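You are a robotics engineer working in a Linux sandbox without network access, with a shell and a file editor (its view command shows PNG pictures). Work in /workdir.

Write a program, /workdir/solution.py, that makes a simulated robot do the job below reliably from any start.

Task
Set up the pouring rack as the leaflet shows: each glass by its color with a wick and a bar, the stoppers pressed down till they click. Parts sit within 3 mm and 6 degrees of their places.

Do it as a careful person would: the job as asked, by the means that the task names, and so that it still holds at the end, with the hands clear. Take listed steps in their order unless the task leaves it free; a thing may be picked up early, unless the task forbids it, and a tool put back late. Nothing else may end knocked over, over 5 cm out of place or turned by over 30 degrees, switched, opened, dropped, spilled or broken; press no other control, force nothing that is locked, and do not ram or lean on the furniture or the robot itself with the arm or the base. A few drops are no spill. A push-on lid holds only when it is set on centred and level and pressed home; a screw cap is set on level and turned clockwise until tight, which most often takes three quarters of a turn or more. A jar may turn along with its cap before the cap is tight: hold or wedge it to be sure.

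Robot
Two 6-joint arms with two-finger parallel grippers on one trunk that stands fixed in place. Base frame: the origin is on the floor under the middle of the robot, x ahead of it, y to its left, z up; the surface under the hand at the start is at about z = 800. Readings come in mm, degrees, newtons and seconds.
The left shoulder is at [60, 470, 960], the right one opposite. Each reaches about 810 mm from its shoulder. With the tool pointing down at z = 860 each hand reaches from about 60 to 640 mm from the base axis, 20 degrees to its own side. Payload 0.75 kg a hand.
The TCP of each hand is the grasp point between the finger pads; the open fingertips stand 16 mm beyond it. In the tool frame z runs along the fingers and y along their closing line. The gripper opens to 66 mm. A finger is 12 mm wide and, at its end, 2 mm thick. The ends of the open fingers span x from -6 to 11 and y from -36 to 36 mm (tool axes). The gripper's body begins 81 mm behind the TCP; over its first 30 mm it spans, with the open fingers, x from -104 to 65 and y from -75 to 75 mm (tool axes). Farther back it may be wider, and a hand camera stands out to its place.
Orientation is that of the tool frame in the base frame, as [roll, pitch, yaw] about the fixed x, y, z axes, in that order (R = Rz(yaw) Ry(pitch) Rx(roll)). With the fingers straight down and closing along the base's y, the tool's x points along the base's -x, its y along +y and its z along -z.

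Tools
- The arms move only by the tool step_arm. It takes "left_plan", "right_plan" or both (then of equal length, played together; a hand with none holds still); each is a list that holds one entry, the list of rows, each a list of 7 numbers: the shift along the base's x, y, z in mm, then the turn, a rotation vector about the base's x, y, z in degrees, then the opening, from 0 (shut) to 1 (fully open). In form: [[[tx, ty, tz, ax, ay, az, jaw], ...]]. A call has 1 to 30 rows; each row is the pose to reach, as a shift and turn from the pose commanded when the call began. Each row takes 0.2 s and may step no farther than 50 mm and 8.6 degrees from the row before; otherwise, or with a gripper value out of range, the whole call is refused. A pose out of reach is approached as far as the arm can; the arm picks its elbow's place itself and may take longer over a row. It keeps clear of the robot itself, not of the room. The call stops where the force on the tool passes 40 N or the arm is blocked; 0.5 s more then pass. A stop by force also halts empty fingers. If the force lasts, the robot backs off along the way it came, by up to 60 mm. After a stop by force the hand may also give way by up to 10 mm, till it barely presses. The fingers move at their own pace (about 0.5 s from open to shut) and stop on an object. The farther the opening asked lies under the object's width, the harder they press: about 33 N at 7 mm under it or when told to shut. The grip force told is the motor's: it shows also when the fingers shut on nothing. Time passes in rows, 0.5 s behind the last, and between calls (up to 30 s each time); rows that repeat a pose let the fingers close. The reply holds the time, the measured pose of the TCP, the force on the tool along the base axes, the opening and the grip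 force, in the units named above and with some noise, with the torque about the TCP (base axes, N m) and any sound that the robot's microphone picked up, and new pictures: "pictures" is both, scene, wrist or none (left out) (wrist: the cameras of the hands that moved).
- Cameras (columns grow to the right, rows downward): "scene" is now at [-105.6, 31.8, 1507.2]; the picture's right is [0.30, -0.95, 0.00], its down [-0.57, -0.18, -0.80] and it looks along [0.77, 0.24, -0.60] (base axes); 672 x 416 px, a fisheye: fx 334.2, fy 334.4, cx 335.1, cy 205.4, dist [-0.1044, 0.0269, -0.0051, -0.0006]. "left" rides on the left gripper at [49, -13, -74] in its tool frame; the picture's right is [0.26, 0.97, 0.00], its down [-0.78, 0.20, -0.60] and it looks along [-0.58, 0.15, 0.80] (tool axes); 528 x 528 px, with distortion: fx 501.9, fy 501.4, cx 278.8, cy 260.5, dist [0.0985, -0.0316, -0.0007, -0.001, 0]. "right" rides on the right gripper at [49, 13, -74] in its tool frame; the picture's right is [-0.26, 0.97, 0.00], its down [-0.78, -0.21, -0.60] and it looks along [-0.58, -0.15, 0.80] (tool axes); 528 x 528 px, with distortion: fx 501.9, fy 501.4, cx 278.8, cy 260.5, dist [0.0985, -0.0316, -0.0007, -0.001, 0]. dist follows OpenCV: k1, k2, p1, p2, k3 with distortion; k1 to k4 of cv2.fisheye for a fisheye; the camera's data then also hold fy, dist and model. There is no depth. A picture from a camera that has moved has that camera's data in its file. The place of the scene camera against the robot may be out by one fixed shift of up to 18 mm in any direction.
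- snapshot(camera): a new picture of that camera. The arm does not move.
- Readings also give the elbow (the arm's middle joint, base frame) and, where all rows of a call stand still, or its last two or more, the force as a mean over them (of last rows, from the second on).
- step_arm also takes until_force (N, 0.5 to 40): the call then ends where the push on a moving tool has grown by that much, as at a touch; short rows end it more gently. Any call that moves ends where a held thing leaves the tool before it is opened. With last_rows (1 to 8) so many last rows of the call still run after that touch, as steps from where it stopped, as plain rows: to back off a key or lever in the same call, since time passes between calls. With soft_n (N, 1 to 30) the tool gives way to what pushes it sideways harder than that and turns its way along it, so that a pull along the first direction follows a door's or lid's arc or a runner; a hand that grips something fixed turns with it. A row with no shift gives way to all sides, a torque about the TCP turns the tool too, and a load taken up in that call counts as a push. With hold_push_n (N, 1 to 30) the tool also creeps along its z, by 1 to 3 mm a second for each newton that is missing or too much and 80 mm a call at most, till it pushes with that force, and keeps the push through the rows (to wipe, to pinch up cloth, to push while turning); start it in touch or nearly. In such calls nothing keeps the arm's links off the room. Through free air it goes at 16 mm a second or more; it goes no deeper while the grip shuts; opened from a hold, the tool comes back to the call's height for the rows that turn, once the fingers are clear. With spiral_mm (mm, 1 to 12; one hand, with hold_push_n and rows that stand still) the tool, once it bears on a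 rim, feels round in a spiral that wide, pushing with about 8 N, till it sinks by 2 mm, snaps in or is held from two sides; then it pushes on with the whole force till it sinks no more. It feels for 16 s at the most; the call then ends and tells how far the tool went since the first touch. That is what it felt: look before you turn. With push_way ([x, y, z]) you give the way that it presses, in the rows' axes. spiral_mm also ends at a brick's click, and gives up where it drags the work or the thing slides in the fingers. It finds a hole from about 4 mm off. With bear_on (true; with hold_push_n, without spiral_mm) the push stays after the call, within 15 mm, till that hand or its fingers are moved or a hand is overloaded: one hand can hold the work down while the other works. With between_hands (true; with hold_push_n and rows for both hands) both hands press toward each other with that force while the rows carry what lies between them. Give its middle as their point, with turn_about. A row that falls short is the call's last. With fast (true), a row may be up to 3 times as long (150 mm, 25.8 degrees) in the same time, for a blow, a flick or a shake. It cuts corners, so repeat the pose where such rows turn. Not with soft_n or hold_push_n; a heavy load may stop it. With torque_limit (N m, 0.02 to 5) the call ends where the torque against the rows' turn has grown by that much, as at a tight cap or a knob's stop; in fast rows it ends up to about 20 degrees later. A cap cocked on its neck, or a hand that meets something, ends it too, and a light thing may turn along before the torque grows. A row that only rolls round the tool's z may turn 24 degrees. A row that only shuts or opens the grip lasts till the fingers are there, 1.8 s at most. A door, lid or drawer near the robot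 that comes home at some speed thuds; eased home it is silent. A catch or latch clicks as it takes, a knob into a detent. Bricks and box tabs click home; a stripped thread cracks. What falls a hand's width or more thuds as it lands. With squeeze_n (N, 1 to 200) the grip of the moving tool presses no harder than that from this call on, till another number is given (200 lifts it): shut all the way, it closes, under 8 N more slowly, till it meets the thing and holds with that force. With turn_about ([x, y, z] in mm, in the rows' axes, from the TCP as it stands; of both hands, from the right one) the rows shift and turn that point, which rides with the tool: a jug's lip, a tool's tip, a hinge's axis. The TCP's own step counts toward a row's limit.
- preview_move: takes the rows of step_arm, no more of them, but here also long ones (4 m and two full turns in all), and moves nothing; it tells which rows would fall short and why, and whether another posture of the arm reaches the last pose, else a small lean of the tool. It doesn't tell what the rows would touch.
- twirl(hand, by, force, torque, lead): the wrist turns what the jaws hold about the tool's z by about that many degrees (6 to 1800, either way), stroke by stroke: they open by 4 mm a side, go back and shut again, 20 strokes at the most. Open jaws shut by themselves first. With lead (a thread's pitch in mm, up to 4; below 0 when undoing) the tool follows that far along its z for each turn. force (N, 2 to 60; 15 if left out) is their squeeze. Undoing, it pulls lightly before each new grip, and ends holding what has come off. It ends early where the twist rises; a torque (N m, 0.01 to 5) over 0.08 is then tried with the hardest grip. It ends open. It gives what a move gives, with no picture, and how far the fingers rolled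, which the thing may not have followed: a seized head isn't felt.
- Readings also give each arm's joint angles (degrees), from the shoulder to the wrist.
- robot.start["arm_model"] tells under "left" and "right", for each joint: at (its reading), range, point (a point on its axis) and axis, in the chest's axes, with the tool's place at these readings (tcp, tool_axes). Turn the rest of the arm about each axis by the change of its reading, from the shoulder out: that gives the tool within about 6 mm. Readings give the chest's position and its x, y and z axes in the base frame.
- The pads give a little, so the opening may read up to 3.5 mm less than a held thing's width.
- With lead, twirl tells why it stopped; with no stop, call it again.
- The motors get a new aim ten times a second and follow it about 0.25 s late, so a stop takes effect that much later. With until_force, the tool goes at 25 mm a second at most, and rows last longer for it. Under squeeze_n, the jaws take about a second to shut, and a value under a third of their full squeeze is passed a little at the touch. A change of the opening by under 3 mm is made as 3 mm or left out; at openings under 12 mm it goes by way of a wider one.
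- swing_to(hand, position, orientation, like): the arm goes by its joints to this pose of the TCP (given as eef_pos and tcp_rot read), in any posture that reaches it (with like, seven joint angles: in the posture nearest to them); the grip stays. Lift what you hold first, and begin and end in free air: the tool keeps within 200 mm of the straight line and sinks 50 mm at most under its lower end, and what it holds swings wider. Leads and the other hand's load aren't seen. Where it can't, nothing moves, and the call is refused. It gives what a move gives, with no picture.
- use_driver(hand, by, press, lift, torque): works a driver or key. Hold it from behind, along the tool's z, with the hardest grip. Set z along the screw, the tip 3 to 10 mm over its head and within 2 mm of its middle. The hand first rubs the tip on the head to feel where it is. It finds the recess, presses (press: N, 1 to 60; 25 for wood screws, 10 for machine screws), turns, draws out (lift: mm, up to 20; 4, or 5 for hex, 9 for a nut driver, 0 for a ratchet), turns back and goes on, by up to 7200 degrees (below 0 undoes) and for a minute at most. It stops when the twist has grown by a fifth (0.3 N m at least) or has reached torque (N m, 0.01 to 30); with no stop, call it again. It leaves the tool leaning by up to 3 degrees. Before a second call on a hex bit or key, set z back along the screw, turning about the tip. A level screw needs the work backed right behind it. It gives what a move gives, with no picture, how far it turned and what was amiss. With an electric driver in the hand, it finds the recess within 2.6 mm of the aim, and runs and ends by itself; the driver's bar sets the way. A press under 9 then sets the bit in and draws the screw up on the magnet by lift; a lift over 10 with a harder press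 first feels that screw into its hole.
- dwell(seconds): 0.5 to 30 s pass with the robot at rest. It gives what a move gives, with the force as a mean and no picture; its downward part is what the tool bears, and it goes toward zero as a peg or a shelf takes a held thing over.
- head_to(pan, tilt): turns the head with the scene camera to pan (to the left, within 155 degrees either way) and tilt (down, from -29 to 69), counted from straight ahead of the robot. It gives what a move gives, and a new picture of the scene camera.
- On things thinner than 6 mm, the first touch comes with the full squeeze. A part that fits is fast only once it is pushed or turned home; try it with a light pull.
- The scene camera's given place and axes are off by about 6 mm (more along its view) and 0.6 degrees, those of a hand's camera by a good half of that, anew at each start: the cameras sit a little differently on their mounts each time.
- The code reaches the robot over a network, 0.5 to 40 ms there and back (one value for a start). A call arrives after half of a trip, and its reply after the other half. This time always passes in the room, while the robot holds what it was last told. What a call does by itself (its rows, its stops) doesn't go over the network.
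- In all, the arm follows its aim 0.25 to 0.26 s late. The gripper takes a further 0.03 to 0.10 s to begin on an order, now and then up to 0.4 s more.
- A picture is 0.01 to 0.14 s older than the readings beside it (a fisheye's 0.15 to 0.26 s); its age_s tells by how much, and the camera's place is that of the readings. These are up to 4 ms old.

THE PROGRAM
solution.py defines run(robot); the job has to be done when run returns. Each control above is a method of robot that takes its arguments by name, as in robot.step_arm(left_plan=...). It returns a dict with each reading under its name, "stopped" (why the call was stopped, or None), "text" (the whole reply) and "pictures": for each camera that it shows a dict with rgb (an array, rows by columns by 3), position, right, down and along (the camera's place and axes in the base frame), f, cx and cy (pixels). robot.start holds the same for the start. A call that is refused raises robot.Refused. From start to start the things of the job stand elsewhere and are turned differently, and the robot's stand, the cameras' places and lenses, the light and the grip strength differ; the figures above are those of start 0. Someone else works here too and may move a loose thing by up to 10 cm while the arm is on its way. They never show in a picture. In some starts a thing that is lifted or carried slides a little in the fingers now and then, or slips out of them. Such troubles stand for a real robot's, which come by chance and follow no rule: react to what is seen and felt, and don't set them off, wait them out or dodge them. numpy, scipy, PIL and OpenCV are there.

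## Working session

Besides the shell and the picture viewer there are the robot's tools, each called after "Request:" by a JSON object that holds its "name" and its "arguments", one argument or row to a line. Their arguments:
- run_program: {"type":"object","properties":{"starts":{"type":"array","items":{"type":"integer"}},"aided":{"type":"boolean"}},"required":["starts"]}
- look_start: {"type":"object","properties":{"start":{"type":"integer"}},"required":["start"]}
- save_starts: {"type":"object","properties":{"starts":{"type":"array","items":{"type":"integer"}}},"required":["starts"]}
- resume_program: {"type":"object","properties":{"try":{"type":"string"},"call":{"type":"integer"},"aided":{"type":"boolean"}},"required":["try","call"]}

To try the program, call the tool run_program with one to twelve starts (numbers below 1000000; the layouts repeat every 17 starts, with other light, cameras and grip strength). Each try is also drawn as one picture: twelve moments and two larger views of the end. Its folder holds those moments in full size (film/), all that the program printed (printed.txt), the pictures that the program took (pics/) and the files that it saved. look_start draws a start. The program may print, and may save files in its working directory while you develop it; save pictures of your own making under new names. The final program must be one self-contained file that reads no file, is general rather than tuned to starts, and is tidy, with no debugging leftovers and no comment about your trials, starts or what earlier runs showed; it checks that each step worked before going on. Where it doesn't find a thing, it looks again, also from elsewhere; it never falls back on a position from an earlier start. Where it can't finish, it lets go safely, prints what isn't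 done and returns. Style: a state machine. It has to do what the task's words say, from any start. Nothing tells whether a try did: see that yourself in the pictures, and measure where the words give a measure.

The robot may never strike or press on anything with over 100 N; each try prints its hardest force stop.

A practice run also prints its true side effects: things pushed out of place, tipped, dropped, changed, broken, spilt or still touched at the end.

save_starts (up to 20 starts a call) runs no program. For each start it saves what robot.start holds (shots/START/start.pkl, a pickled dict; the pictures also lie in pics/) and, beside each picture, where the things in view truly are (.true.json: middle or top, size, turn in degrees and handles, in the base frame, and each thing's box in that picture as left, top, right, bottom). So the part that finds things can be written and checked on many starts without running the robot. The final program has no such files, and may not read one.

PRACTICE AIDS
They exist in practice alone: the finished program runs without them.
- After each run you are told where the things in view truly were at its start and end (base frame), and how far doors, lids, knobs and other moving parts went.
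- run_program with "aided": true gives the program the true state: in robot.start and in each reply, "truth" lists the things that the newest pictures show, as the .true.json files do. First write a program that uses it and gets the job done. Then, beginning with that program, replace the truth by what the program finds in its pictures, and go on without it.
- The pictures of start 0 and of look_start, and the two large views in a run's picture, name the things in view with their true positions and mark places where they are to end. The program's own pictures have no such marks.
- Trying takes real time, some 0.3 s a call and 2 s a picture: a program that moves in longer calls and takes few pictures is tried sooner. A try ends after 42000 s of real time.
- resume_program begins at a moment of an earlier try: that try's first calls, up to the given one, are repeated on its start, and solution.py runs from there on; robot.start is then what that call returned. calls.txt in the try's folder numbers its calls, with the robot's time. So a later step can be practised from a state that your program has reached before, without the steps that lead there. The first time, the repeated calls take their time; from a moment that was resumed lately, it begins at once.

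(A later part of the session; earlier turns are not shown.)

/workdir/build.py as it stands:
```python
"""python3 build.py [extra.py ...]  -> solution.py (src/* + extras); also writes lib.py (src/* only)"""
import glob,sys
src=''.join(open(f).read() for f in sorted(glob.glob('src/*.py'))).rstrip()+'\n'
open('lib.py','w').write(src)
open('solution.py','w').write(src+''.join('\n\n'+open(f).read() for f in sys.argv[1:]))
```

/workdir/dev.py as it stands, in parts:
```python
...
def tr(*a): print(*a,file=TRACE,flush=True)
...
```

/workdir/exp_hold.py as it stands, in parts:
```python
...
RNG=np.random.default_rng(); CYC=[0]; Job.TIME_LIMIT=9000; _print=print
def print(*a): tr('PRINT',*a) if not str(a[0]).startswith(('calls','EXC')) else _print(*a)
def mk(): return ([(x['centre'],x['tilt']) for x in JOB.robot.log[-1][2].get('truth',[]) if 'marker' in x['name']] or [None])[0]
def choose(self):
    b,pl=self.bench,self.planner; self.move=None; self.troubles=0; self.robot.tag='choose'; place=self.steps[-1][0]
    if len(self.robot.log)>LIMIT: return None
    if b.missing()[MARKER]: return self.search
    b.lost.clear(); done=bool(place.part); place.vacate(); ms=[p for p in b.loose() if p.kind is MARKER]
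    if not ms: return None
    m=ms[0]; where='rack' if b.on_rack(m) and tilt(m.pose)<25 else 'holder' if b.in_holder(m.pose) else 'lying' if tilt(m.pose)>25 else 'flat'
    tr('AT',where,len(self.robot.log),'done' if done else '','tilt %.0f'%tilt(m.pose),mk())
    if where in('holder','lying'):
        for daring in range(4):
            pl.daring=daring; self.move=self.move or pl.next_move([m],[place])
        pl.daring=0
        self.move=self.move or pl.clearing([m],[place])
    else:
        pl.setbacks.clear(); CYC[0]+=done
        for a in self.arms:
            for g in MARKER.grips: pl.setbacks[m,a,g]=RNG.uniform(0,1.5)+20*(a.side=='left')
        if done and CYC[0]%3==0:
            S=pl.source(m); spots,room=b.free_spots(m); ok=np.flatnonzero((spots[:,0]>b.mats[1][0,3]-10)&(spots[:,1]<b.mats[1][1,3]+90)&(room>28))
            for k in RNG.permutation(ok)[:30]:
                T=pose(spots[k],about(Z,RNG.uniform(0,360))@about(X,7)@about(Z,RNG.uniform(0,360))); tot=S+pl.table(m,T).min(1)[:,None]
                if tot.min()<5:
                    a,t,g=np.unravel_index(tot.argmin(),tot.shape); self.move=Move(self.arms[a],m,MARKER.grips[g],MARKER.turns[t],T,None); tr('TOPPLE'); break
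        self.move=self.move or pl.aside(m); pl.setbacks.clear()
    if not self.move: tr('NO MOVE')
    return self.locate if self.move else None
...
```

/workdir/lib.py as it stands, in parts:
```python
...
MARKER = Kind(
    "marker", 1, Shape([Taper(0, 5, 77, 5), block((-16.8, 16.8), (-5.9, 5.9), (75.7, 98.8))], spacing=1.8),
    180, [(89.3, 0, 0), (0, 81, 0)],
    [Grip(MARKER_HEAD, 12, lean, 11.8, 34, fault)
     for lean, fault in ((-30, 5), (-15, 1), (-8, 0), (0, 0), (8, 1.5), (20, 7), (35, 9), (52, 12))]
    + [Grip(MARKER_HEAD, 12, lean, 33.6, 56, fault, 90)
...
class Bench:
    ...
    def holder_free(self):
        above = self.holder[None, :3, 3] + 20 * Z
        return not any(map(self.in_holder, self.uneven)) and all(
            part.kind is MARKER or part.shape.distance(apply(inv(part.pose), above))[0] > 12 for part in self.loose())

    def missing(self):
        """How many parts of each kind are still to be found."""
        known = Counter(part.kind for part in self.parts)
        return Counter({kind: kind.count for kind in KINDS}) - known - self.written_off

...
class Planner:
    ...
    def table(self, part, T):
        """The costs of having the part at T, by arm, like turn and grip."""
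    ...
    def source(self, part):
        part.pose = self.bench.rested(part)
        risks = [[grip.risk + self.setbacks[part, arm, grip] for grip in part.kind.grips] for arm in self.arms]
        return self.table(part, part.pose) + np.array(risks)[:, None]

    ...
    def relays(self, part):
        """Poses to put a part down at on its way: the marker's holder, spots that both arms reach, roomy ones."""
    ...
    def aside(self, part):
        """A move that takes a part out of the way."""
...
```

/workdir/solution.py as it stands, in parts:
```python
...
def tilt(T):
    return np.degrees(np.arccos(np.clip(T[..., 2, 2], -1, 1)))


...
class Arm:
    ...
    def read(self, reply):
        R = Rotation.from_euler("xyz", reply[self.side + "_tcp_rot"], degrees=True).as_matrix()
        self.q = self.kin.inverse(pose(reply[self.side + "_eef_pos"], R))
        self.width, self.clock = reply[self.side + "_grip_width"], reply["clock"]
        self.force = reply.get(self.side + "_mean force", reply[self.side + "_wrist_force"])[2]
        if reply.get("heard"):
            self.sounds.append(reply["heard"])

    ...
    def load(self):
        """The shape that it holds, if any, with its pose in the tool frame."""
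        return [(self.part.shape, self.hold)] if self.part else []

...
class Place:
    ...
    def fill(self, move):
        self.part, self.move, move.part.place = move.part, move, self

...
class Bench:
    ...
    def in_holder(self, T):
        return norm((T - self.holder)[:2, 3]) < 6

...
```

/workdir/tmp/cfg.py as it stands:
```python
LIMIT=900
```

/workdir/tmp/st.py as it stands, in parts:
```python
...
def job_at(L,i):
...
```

Request:
{"name": "run_program", "arguments": {
  "starts": [136,140,142,143,146,147],
  "aided": true
}}

```text
start 136: the program crashed; ended at 0 s after 0 calls; force stops 0; side effects: none; picture: runs/045_start136/film.png
truly, at the start (base frame, mm): pouring rack middle [412.0, 20.0, 814.0], turned -94.0 degrees; pink votive glass middle [501.0, 218.0, 841.0], turned -75.0 degrees; wick bar middle [448.0, -131.0, 811.0], turned -94.0 degrees; teal votive glass middle [503.0, 462.0, 841.0], turned 114.0 degrees; votive wick middle [372.0, 366.0, 857.0], turned -89.0 degrees; wick bar middle [475.0, -205.0, 814.0], turned 0.0 degrees; yellow votive glass middle [468.0, 289.0, 841.0], turned -89.0 degrees; votive wick middle [373.0, 288.0, 857.0], turned -89.0 degrees; wick bar middle [530.0, -283.0, 814.0], turned -95.0 degrees; purple votive glass middle [501.0, 365.0, 841.0], turned -116.0 degrees; votive wick middle [374.0, 210.0, 857.0], turned -89.0 degrees; wick bar middle [489.0, -362.0, 814.0], turned -18.0 degrees; scent marker middle [411.0, -228.0, 857.0], turned 51.0 degrees; wick stopper middle [394.0, -164.0, 815.0], turned 47.0 degrees; wick stopper middle [316.0, -324.0, 807.0], turned -59.0 degrees; wick stopper middle [332.0, -387.0, 815.0], turned -90.0 degrees
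truly, at the end (base frame, mm): pouring rack middle [412.0, 20.0, 814.0], turned -94.0 degrees; pink votive glass middle [501.0, 218.0, 841.0], turned -75.0 degrees; wick bar middle [448.0, -131.0, 811.0], turned -94.0 degrees; teal votive glass middle [503.0, 462.0, 841.0], turned 114.0 degrees; votive wick middle [372.0, 366.0, 857.0], turned -89.0 degrees; wick bar middle [475.0, -205.0, 814.0], turned 0.0 degrees; yellow votive glass middle [468.0, 289.0, 841.0], turned -89.0 degrees; votive wick middle [373.0, 288.0, 857.0], turned -89.0 degrees; wick bar middle [530.0, -283.0, 814.0], turned -95.0 degrees; purple votive glass middle [501.0, 365.0, 841.0], turned -116.0 degrees; votive wick middle [374.0, 210.0, 857.0], turned -89.0 degrees; wick bar middle [489.0, -362.0, 814.0], turned -18.0 degrees; scent marker middle [411.0, -228.0, 857.0], turned 51.0 degrees; wick stopper middle [394.0, -164.0, 815.0], turned 47.0 degrees; wick stopper middle [316.0, -324.0, 807.0], turned -59.0 degrees; wick stopper middle [332.0, -387.0, 815.0], turned -90.0 degrees
calls 1 cpu 0 MB 101
Traceback (most recent call last):
  File "solution.py", line 2068, in run
    try: JOB.run()
         ~~~~~~~^^
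  File "solution.py", line 1506, in run
    state = state()
  File "solution.py", line 2051, in g
    tr(f'{name}@{n-1}',*([m.part,m.arm.side,'w%.0f lean'%m.grip.width,round(np.degrees(np.arctan2(m.grip.pose[2,0],-m.grip.pose[2,2]))),'from',m.part.centre.round(),'tilt',tilt(m.part.pose).round(),'to',m.place or m.to[:3,3].round()] if name=='locate' else []))
    ~~^^^^^^^^^^^^^^^^^^^^^^^^^^^^^^^^^^^^^^^^^^^^^^^^^^^^^^^^^^^^^^^^^^^^^^^^^^^^^^^^^^^^^^^^^^^^^^^^^^^^^^^^^^^^^^^^^^^^^^^^^^^^^^^^^^^^^^^^^^^^^^^^^^^^^^^^^^^^^^^^^^^^^^^^^^^^^^^^^^^^^^^^^^^^^^^^^^^^^^^^^^^^^^^^^^^^^^^^^^^^^^^^^^^^^^^^^^^^^^^^^^^^^^^^^^^^^^^
  File "solution.py", line 2007, in tr
    def tr(*a): print(*a,file=TRACE,flush=True)
                ~~~~~^^^^^^^^^^^^^^^^^^^^^^^^^^
TypeError: print() got an unexpected keyword argument 'file'

start 140: the program crashed; ended at 0 s after 0 calls; force stops 0; side effects: none; picture: runs/045_start140/film.png
truly, at the start (base frame, mm): pouring rack middle [430.0, -130.0, 814.0], turned -90.0 degrees; pink votive glass middle [491.0, 39.0, 841.0], turned -77.0 degrees; votive wick middle [357.0, 277.0, 857.0], turned -87.0 degrees; wick bar middle [474.0, -272.0, 811.0], turned -52.0 degrees; teal votive glass middle [502.0, 310.0, 841.0], turned 89.0 degrees; votive wick middle [361.0, 199.0, 857.0], turned -87.0 degrees; wick bar middle [475.0, -355.0, 814.0], turned 0.0 degrees; yellow votive glass middle [459.0, 126.0, 841.0], turned -87.0 degrees; votive wick middle [364.0, 121.0, 857.0], turned -87.0 degrees; wick bar middle [511.0, -424.0, 814.0], turned 137.0 degrees; purple votive glass middle [451.0, 220.0, 841.0], turned -106.0 degrees; votive wick middle [368.0, 43.0, 857.0], turned -87.0 degrees; wick bar middle [475.0, -475.0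, 814.0], turned 0.0 degrees; scent marker middle [389.0, -431.0, 857.0], turned -38.0 degrees; glass board middle [412.0, 162.0, 804.0], turned -87.0 degrees; self-inking stamp middle [600.0, 20.0, 835.0], turned -90.0 degrees
truly, at the end (base frame, mm): pouring rack middle [430.0, -130.0, 814.0], turned -90.0 degrees; pink votive glass middle [491.0, 39.0, 841.0], turned -77.0 degrees; votive wick middle [357.0, 277.0, 857.0], turned -87.0 degrees; wick bar middle [474.0, -272.0, 811.0], turned -52.0 degrees; teal votive glass middle [502.0, 310.0, 841.0], turned 89.0 degrees; votive wick middle [361.0, 199.0, 857.0], turned -87.0 degrees; wick bar middle [475.0, -355.0, 814.0], turned 0.0 degrees; yellow votive glass middle [459.0, 126.0, 841.0], turned -87.0 degrees; votive wick middle [364.0, 121.0, 857.0], turned -87.0 degrees; wick bar middle [511.0, -424.0, 814.0], turned 137.0 degrees; purple votive glass middle [451.0, 220.0, 841.0], turned -106.0 degrees; votive wick middle [368.0, 43.0, 857.0], turned -87.0 degrees; wick bar middle [475.0, -475.0, 814.0], turned 0.0 degrees; scent marker middle [389.0, -431.0, 857.0], turned -38.0 degrees; glass board middle [412.0, 162.0, 804.0], turned -87.0 degrees; self-inking stamp middle [600.0, 20.0, 835.0], turned -90.0 degrees
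calls 1 cpu 0 MB 100
Traceback (most recent call last):
  File "solution.py", line 2068, in run
    try: JOB.run()
         ~~~~~~~^^
  File "solution.py", line 1506, in run
    state = state()
  File "solution.py", line 2051, in g
    tr(f'{name}@{n-1}',*([m.part,m.arm.side,'w%.0f lean'%m.grip.width,round(np.degrees(np.arctan2(m.grip.pose[2,0],-m.grip.pose[2,2]))),'from',m.part.centre.round(),'tilt',tilt(m.part.pose).round(),'to',m.place or m.to[:3,3].round()] if name=='locate' else []))
    ~~^^^^^^^^^^^^^^^^^^^^^^^^^^^^^^^^^^^^^^^^^^^^^^^^^^^^^^^^^^^^^^^^^^^^^^^^^^^^^^^^^^^^^^^^^^^^^^^^^^^^^^^^^^^^^^^^^^^^^^^^^^^^^^^^^^^^^^^^^^^^^^^^^^^^^^^^^^^^^^^^^^^^^^^^^^^^^^^^^^^^^^^^^^^^^^^^^^^^^^^^^^^^^^^^^^^^^^^^^^^^^^^^^^^^^^^^^^^^^^^^^^^^^^^^^^^^^^^
  File "solution.py", line 2007, in tr
    def tr(*a): print(*a,file=TRACE,flush=True)
                ~~~~~^^^^^^^^^^^^^^^^^^^^^^^^^^
TypeError: print() got an unexpected keyword argument 'file'

start 142: the program crashed; ended at 0 s after 0 calls; force stops 0; side effects: none; picture: runs/045_start142/film.png
truly, at the start (base frame, mm): pouring rack middle [420.0, -74.0, 814.0], turned 7.0 degrees; pink votive glass middle [481.0, 104.0, 841.0], turned 177.0 degrees; votive wick middle [354.0, 335.0, 857.0], turned -88.0 degrees; wick bar middle [487.0, -213.0, 814.0], turned -10.0 degrees; teal votive glass middle [495.0, 348.0, 841.0], turned 151.0 degrees; votive wick middle [357.0, 257.0, 857.0], turned -88.0 degrees; wick bar middle [509.0, -312.0, 811.0], turned -167.0 degrees; yellow votive glass middle [455.0, 183.0, 841.0], turned -88.0 degrees; votive wick middle [360.0, 179.0, 857.0], turned -88.0 degrees; wick bar middle [472.0, -356.0, 814.0], turned -1.0 degrees; purple votive glass middle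 [452.0, 261.0, 841.0], turned -88.0 degrees; votive wick middle [364.0, 102.0, 857.0], turned -88.0 degrees; wick bar middle [423.0, -431.0, 814.0], turned -118.0 degrees; scent marker middle [329.0, -327.0, 857.0], turned 64.0 degrees; wick stopper middle [305.0, -241.0, 807.0], turned -147.0 degrees; wick stopper middle [343.0, -280.0, 815.0], turned 42.0 degrees
truly, at the end (base frame, mm): pouring rack middle [420.0, -74.0, 814.0], turned 7.0 degrees; pink votive glass middle [481.0, 104.0, 841.0], turned 177.0 degrees; votive wick middle [354.0, 335.0, 857.0], turned -88.0 degrees; wick bar middle [487.0, -213.0, 814.0], turned -10.0 degrees; teal votive glass middle [495.0, 348.0, 841.0], turned 151.0 degrees; votive wick middle [357.0, 257.0, 857.0], turned -88.0 degrees; wick bar middle [509.0, -312.0, 811.0], turned -167.0 degrees; yellow votive glass middle [455.0, 183.0, 841.0], turned -88.0 degrees; votive wick middle [360.0, 179.0, 857.0], turned -88.0 degrees; wick bar middle [472.0, -356.0, 814.0], turned -1.0 degrees; purple votive glass middle [452.0, 261.0, 841.0], turned -88.0 degrees; votive wick middle [364.0, 102.0, 857.0], turned -88.0 degrees; wick bar middle [423.0, -431.0, 814.0], turned -118.0 degrees; scent marker middle [329.0, -327.0, 857.0], turned 64.0 degrees; wick stopper middle [305.0, -241.0, 807.0], turned -147.0 degrees; wick stopper middle [343.0, -280.0, 815.0], turned 42.0 degrees
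calls 1 cpu 0 MB 100
Traceback (most recent call last):
  File "solution.py", line 2068, in run
    try: JOB.run()
         ~~~~~~~^^
  File "solution.py", line 1506, in run
    state = state()
  File "solution.py", line 2051, in g
    tr(f'{name}@{n-1}',*([m.part,m.arm.side,'w%.0f lean'%m.grip.width,round(np.degrees(np.arctan2(m.grip.pose[2,0],-m.grip.pose[2,2]))),'from',m.part.centre.round(),'tilt',tilt(m.part.pose).round(),'to',m.place or m.to[:3,3].round()] if name=='locate' else []))
    ~~^^^^^^^^^^^^^^^^^^^^^^^^^^^^^^^^^^^^^^^^^^^^^^^^^^^^^^^^^^^^^^^^^^^^^^^^^^^^^^^^^^^^^^^^^^^^^^^^^^^^^^^^^^^^^^^^^^^^^^^^^^^^^^^^^^^^^^^^^^^^^^^^^^^^^^^^^^^^^^^^^^^^^^^^^^^^^^^^^^^^^^^^^^^^^^^^^^^^^^^^^^^^^^^^^^^^^^^^^^^^^^^^^^^^^^^^^^^^^^^^^^^^^^^^^^^^^^^
  File "solution.py", line 2007, in tr
    def tr(*a): print(*a,file=TRACE,flush=True)
                ~~~~~^^^^^^^^^^^^^^^^^^^^^^^^^^
TypeError: print() got an unexpected keyword argument 'file'

start 143: the program crashed; ended at 0 s after 0 calls; force stops 0; side effects: none; picture: runs/045_start143/film.png
truly, at the start (base frame, mm): pouring rack middle [435.0, -131.0, 814.0], turned -91.0 degrees; pink votive glass middle [519.0, 66.0, 841.0], turned 165.0 degrees; votive wick middle [358.0, 313.0, 857.0], turned -84.0 degrees; wick bar middle [475.0, -295.0, 814.0], turned 0.0 degrees; teal votive glass middle [436.0, 325.0, 841.0], turned 56.0 degrees; votive wick middle [366.0, 235.0, 857.0], turned -84.0 degrees; wick bar middle [475.0, -355.0, 814.0], turned 0.0 degrees; yellow votive glass middle [456.0, 147.0, 841.0], turned 170.0 degrees; votive wick middle [375.0, 158.0, 857.0], turned -84.0 degrees; wick bar middle [457.0, -440.0, 814.0], turned 73.0 degrees; purple votive glass middle [460.0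, 246.0, 841.0], turned -84.0 degrees; votive wick middle [383.0, 80.0, 857.0], turned -84.0 degrees; wick bar middle [533.0, -515.0, 811.0], turned -77.0 degrees; scent marker middle [414.0, -549.0, 857.0], turned -127.0 degrees; wick stopper middle [357.0, -248.0, 807.0], turned -169.0 degrees; wick stopper middle [399.0, -361.0, 815.0], turned 57.0 degrees
truly, at the end (base frame, mm): pouring rack middle [435.0, -131.0, 814.0], turned -91.0 degrees; pink votive glass middle [519.0, 66.0, 841.0], turned 165.0 degrees; votive wick middle [358.0, 313.0, 857.0], turned -84.0 degrees; wick bar middle [475.0, -295.0, 814.0], turned 0.0 degrees; teal votive glass middle [436.0, 325.0, 841.0], turned 56.0 degrees; votive wick middle [366.0, 235.0, 857.0], turned -84.0 degrees; wick bar middle [475.0, -355.0, 814.0], turned 0.0 degrees; yellow votive glass middle [456.0, 147.0, 841.0], turned 170.0 degrees; votive wick middle [375.0, 158.0, 857.0], turned -84.0 degrees; wick bar middle [457.0, -440.0, 814.0], turned 73.0 degrees; purple votive glass middle [460.0, 246.0, 841.0], turned -84.0 degrees; votive wick middle [383.0, 80.0, 857.0], turned -84.0 degrees; wick bar middle [533.0, -515.0, 811.0], turned -77.0 degrees; scent marker middle [414.0, -549.0, 857.0], turned -127.0 degrees; wick stopper middle [357.0, -248.0, 807.0], turned -169.0 degrees; wick stopper middle [399.0, -361.0, 815.0], turned 57.0 degrees
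calls 1 cpu 0 MB 100
Traceback (most recent call last):
  File "solution.py", line 2068, in run
    try: JOB.run()
         ~~~~~~~^^
  File "solution.py", line 1506, in run
    state = state()
  File "solution.py", line 2051, in g
    tr(f'{name}@{n-1}',*([m.part,m.arm.side,'w%.0f lean'%m.grip.width,round(np.degrees(np.arctan2(m.grip.pose[2,0],-m.grip.pose[2,2]))),'from',m.part.centre.round(),'tilt',tilt(m.part.pose).round(),'to',m.place or m.to[:3,3].round()] if name=='locate' else []))
    ~~^^^^^^^^^^^^^^^^^^^^^^^^^^^^^^^^^^^^^^^^^^^^^^^^^^^^^^^^^^^^^^^^^^^^^^^^^^^^^^^^^^^^^^^^^^^^^^^^^^^^^^^^^^^^^^^^^^^^^^^^^^^^^^^^^^^^^^^^^^^^^^^^^^^^^^^^^^^^^^^^^^^^^^^^^^^^^^^^^^^^^^^^^^^^^^^^^^^^^^^^^^^^^^^^^^^^^^^^^^^^^^^^^^^^^^^^^^^^^^^^^^^^^^^^^^^^^^^
  File "solution.py", line 2007, in tr
    def tr(*a): print(*a,file=TRACE,flush=True)
                ~~~~~^^^^^^^^^^^^^^^^^^^^^^^^^^
TypeError: print() got an unexpected keyword argument 'file'

start 146: the program crashed; ended at 0 s after 0 calls; force stops 0; side effects: none; picture: runs/045_start146/film.png
truly, at the start (base frame, mm): pouring rack middle [434.0, -18.0, 814.0], turned -86.0 degrees; pink votive glass middle [433.0, 167.0, 841.0], turned -102.0 degrees; votive wick middle [375.0, 412.0, 857.0], turned -94.0 degrees; wick bar middle [515.0, -202.0, 814.0], turned -125.0 degrees; teal votive glass middle [516.0, 414.0, 841.0], turned -154.0 degrees; votive wick middle [369.0, 335.0, 857.0], turned -94.0 degrees; wick bar middle [475.0, -255.0, 814.0], turned 0.0 degrees; yellow votive glass middle [489.0, 258.0, 841.0], turned -12.0 degrees; votive wick middle [363.0, 257.0, 857.0], turned -94.0 degrees; wick bar middle [475.0, -315.0, 814.0], turned 0.0 degrees; purple votive glass middle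 [464.0, 328.0, 841.0], turned -94.0 degrees; votive wick middle [358.0, 179.0, 857.0], turned -94.0 degrees; wick bar middle [511.0, -365.0, 814.0], turned -31.0 degrees; scent marker middle [446.0, -185.0, 857.0], turned -96.0 degrees; wick stopper middle [358.0, -148.0, 807.0], turned 90.0 degrees; wick stopper middle [391.0, -245.0, 815.0], turned 42.0 degrees
truly, at the end (base frame, mm): pouring rack middle [434.0, -18.0, 814.0], turned -86.0 degrees; pink votive glass middle [433.0, 167.0, 841.0], turned -102.0 degrees; votive wick middle [375.0, 412.0, 857.0], turned -94.0 degrees; wick bar middle [515.0, -202.0, 814.0], turned -125.0 degrees; teal votive glass middle [516.0, 414.0, 841.0], turned -154.0 degrees; votive wick middle [369.0, 335.0, 857.0], turned -94.0 degrees; wick bar middle [475.0, -255.0, 814.0], turned 0.0 degrees; yellow votive glass middle [489.0, 258.0, 841.0], turned -12.0 degrees; votive wick middle [363.0, 257.0, 857.0], turned -94.0 degrees; wick bar middle [475.0, -315.0, 814.0], turned 0.0 degrees; purple votive glass middle [464.0, 328.0, 841.0], turned -94.0 degrees; votive wick middle [358.0, 179.0, 857.0], turned -94.0 degrees; wick bar middle [511.0, -365.0, 814.0], turned -31.0 degrees; scent marker middle [446.0, -185.0, 857.0], turned -96.0 degrees; wick stopper middle [358.0, -148.0, 807.0], turned 90.0 degrees; wick stopper middle [391.0, -245.0, 815.0], turned 42.0 degrees
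calls 1 cpu 0 MB 101
Traceback (most recent call last):
  File "solution.py", line 2068, in run
    try: JOB.run()
         ~~~~~~~^^
  File "solution.py", line 1506, in run
    state = state()
  File "solution.py", line 2051, in g
    tr(f'{name}@{n-1}',*([m.part,m.arm.side,'w%.0f lean'%m.grip.width,round(np.degrees(np.arctan2(m.grip.pose[2,0],-m.grip.pose[2,2]))),'from',m.part.centre.round(),'tilt',tilt(m.part.pose).round(),'to',m.place or m.to[:3,3].round()] if name=='locate' else []))
    ~~^^^^^^^^^^^^^^^^^^^^^^^^^^^^^^^^^^^^^^^^^^^^^^^^^^^^^^^^^^^^^^^^^^^^^^^^^^^^^^^^^^^^^^^^^^^^^^^^^^^^^^^^^^^^^^^^^^^^^^^^^^^^^^^^^^^^^^^^^^^^^^^^^^^^^^^^^^^^^^^^^^^^^^^^^^^^^^^^^^^^^^^^^^^^^^^^^^^^^^^^^^^^^^^^^^^^^^^^^^^^^^^^^^^^^^^^^^^^^^^^^^^^^^^^^^^^^^^
  File "solution.py", line 2007, in tr
    def tr(*a): print(*a,file=TRACE,flush=True)
                ~~~~~^^^^^^^^^^^^^^^^^^^^^^^^^^
TypeError: print() got an unexpected keyword argument 'file'

start 147: the program crashed; ended at 0 s after 0 calls; force stops 0; side effects: none; picture: runs/045_start147/film.png
truly, at the start (base frame, mm): pouring rack middle [401.0, -38.0, 814.0], turned -93.0 degrees; pink votive glass middle [479.0, 115.0, 841.0], turned 13.0 degrees; votive wick middle [367.0, 358.0, 857.0], turned -86.0 degrees; wick bar middle [484.0, -201.0, 814.0], turned -1.0 degrees; teal votive glass middle [433.0, 393.0, 841.0], turned -17.0 degrees; votive wick middle [372.0, 281.0, 857.0], turned -86.0 degrees; wick bar middle [458.0, -279.0, 814.0], turned -8.0 degrees; yellow votive glass middle [473.0, 210.0, 841.0], turned -86.0 degrees; votive wick middle [378.0, 203.0, 857.0], turned -86.0 degrees; wick bar middle [482.0, -321.0, 814.0], turned -1.0 degrees; purple votive glass middle [461.0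, 281.0, 841.0], turned -76.0 degrees; votive wick middle [384.0, 125.0, 857.0], turned -86.0 degrees; wick bar middle [480.0, -381.0, 814.0], turned -1.0 degrees; scent marker middle [321.0, -271.0, 849.0], turned 126.0 degrees; wick stopper middle [345.0, -222.0, 815.0], turned 70.0 degrees; wick stopper middle [320.0, -317.0, 807.0], turned -169.0 degrees
truly, at the end (base frame, mm): pouring rack middle [401.0, -38.0, 814.0], turned -93.0 degrees; pink votive glass middle [479.0, 115.0, 841.0], turned 13.0 degrees; votive wick middle [367.0, 358.0, 857.0], turned -86.0 degrees; wick bar middle [484.0, -201.0, 814.0], turned -1.0 degrees; teal votive glass middle [433.0, 393.0, 841.0], turned -17.0 degrees; votive wick middle [372.0, 281.0, 857.0], turned -86.0 degrees; wick bar middle [458.0, -279.0, 814.0], turned -8.0 degrees; yellow votive glass middle [473.0, 210.0, 841.0], turned -86.0 degrees; votive wick middle [378.0, 203.0, 857.0], turned -86.0 degrees; wick bar middle [482.0, -321.0, 814.0], turned -1.0 degrees; purple votive glass middle [461.0, 281.0, 841.0], turned -76.0 degrees; votive wick middle [384.0, 125.0, 857.0], turned -86.0 degrees; wick bar middle [480.0, -381.0, 814.0], turned -1.0 degrees; scent marker middle [321.0, -271.0, 849.0], turned 126.0 degrees; wick stopper middle [345.0, -222.0, 815.0], turned 70.0 degrees; wick stopper middle [320.0, -317.0, 807.0], turned -169.0 degrees
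calls 1 cpu 0 MB 100
Traceback (most recent call last):
  File "solution.py", line 2068, in run
    try: JOB.run()
         ~~~~~~~^^
  File "solution.py", line 1506, in run
    state = state()
  File "solution.py", line 2051, in g
    tr(f'{name}@{n-1}',*([m.part,m.arm.side,'w%.0f lean'%m.grip.width,round(np.degrees(np.arctan2(m.grip.pose[2,0],-m.grip.pose[2,2]))),'from',m.part.centre.round(),'tilt',tilt(m.part.pose).round(),'to',m.place or m.to[:3,3].round()] if name=='locate' else []))
    ~~^^^^^^^^^^^^^^^^^^^^^^^^^^^^^^^^^^^^^^^^^^^^^^^^^^^^^^^^^^^^^^^^^^^^^^^^^^^^^^^^^^^^^^^^^^^^^^^^^^^^^^^^^^^^^^^^^^^^^^^^^^^^^^^^^^^^^^^^^^^^^^^^^^^^^^^^^^^^^^^^^^^^^^^^^^^^^^^^^^^^^^^^^^^^^^^^^^^^^^^^^^^^^^^^^^^^^^^^^^^^^^^^^^^^^^^^^^^^^^^^^^^^^^^^^^^^^^^
  File "solution.py", line 2007, in tr
    def tr(*a): print(*a,file=TRACE,flush=True)
                ~~~~~^^^^^^^^^^^^^^^^^^^^^^^^^^
TypeError: print() got an unexpected keyword argument 'file'
```

```bash
cd /workdir && python3 - <<'E'
s=open('exp_hold.py').read()
s=s.replace("""def print(*a): tr('PRINT',*a) if not str(a[0]).startswith(('calls','EXC')) else _print(*a)
""","""def print(*a,**k): _print(*a,**k) if k or str(a[0]).startswith(('calls','EXC')) else tr('PRINT',*a)
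""")
open('exp_hold.py','w').write(s)
E
python3 build.py rec.py dev.py tmp/cfg.py exp_hold.py; export OMP_NUM_THREADS=1 OPENBLAS_NUM_THREADS=1; cd tmp && cat > dry.py <<'E'
# dry run of the experiment's choose on a logged bench
import st,pickle
from st import load
ns={}; exec(open('/workdir/solution.py').read(),ns)
for k in ('Job','Part','MARKER'): setattr(st,k,ns[k])
st.KIND={k.name:k for k in ns['KINDS']}
L=load('039_start91'); J=st.job_at(L,130); J.robot.log=L[:130]; ns['JOB']=J
print(J.choose(),J.move.to[:3,3],J.move.place,J.bench.in_holder(J.move.to))
m=J.move.part; m.pose=J.move.to
print(J.choose(),J.move.to[:3,3],J.move.place)
for i in range(3):
    m.pose=J.bench.rack@J.steps[-1][0].local; J.steps[-1][0].fill(J.move)
    print(J.choose(),J.move.to[:3,3],J.move.place,st.tilt(J.move.to))
ns['print']('hello')
E
python3 dry.py 2>&1 | cut -c1-200; cat trace.txt
```

```text
Traceback (most recent call last):
  File "/workdir/tmp/dry.py", line 8, in <module>
    print(J.choose(),J.move.to[:3,3],J.move.place,J.bench.in_holder(J.move.to))
                     ^^^^^^^^^
AttributeError: 'NoneType' object has no attribute 'to'
AT flat 130  tilt 0 ([329.0, -327.0, 857.0], 0)
NO MOVE
```

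```bash
cd /workdir/tmp && export OMP_NUM_THREADS=1 OPENBLAS_NUM_THREADS=1 && cat > dry2.py <<'E'
from st import *
L=load('039_start91')
for i in (130,815):
    J=job_at(L,i); b=J.bench; pl=J.planner; m=[p for p in b.parts if p.kind is MARKER][0]
    print(dict(b.missing()),b.holder_free(),pl.source(m).min(),[float(pl.table(m,T).min().round(1)) for T in list(pl.relays(m))[:4]])
    mv=pl.aside(m); print(mv and (mv.to[:3,3],b.in_holder(mv.to)))
E
python3 dry2.py; grep -n "^def upright" -A6 ../src/10_geometry.py
```

```text
{<lib.Kind object at 0x7fed0ed9b770>: 1} True inf [inf, inf, inf, inf]
None
{} True 0.14509307355121417 [0.1, 0.1, 0.2, 0.1]
(array([ 491.6 , -485.03,  808.31]), np.True_)
29:def upright(p, yaw=0.0):
30-    return pose(p, about(Z, yaw))
31-
32-
33-def twist(x):
34-    """The pose of a shift x[:3] and a turn x[3:]."""
35-    return pose(x[..., :3], rot(x[..., 3:]))
```

```bash
cd /workdir && sed -i 's/if b.missing()\[MARKER\]: return self.search/if b.missing(): return self.search/' exp_hold.py && python3 build.py rec.py dev.py tmp/cfg.py exp_hold.py; export OMP_NUM_THREADS=1 OPENBLAS_NUM_THREADS=1; cd tmp; sed -i 's/130/815/g' dry.py; sed -i 's/^print(J.choose(),J.move.to\[:3,3\],J.move.place,J.bench/ns["LIMIT"]=9999; print(J.choose(),J.move.to[:3,3],J.move.place,J.bench/' dry.py; python3 dry.py 2>&1 | sed 's/<bound method//; s/of <.*>>//' | cut -c1-200; cat trace.txt
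```

```text
 traced.<locals>.g  [ 491.6  -485.03  808.31] None True
 traced.<locals>.g  [428.88 -72.06 816.  ] marker
 traced.<locals>.g  [ 491.6  -485.03  808.31] None 0.058684151424360335
 traced.<locals>.g  [ 491.6  -485.03  808.31] None 0.058684151424360335
 traced.<locals>.g  [ 470. -310.  808.] None 7.000000000000076
AT flat 815  tilt 0 ([328.0, -327.0, 857.0], 0)
AT holder 815  tilt 0 ([328.0, -327.0, 857.0], 0)
AT rack 815 done tilt 0 ([328.0, -327.0, 857.0], 0)
AT rack 815 done tilt 0 ([328.0, -327.0, 857.0], 0)
AT rack 815 done tilt 0 ([328.0, -327.0, 857.0], 0)
TOPPLE
PRINT hello
```

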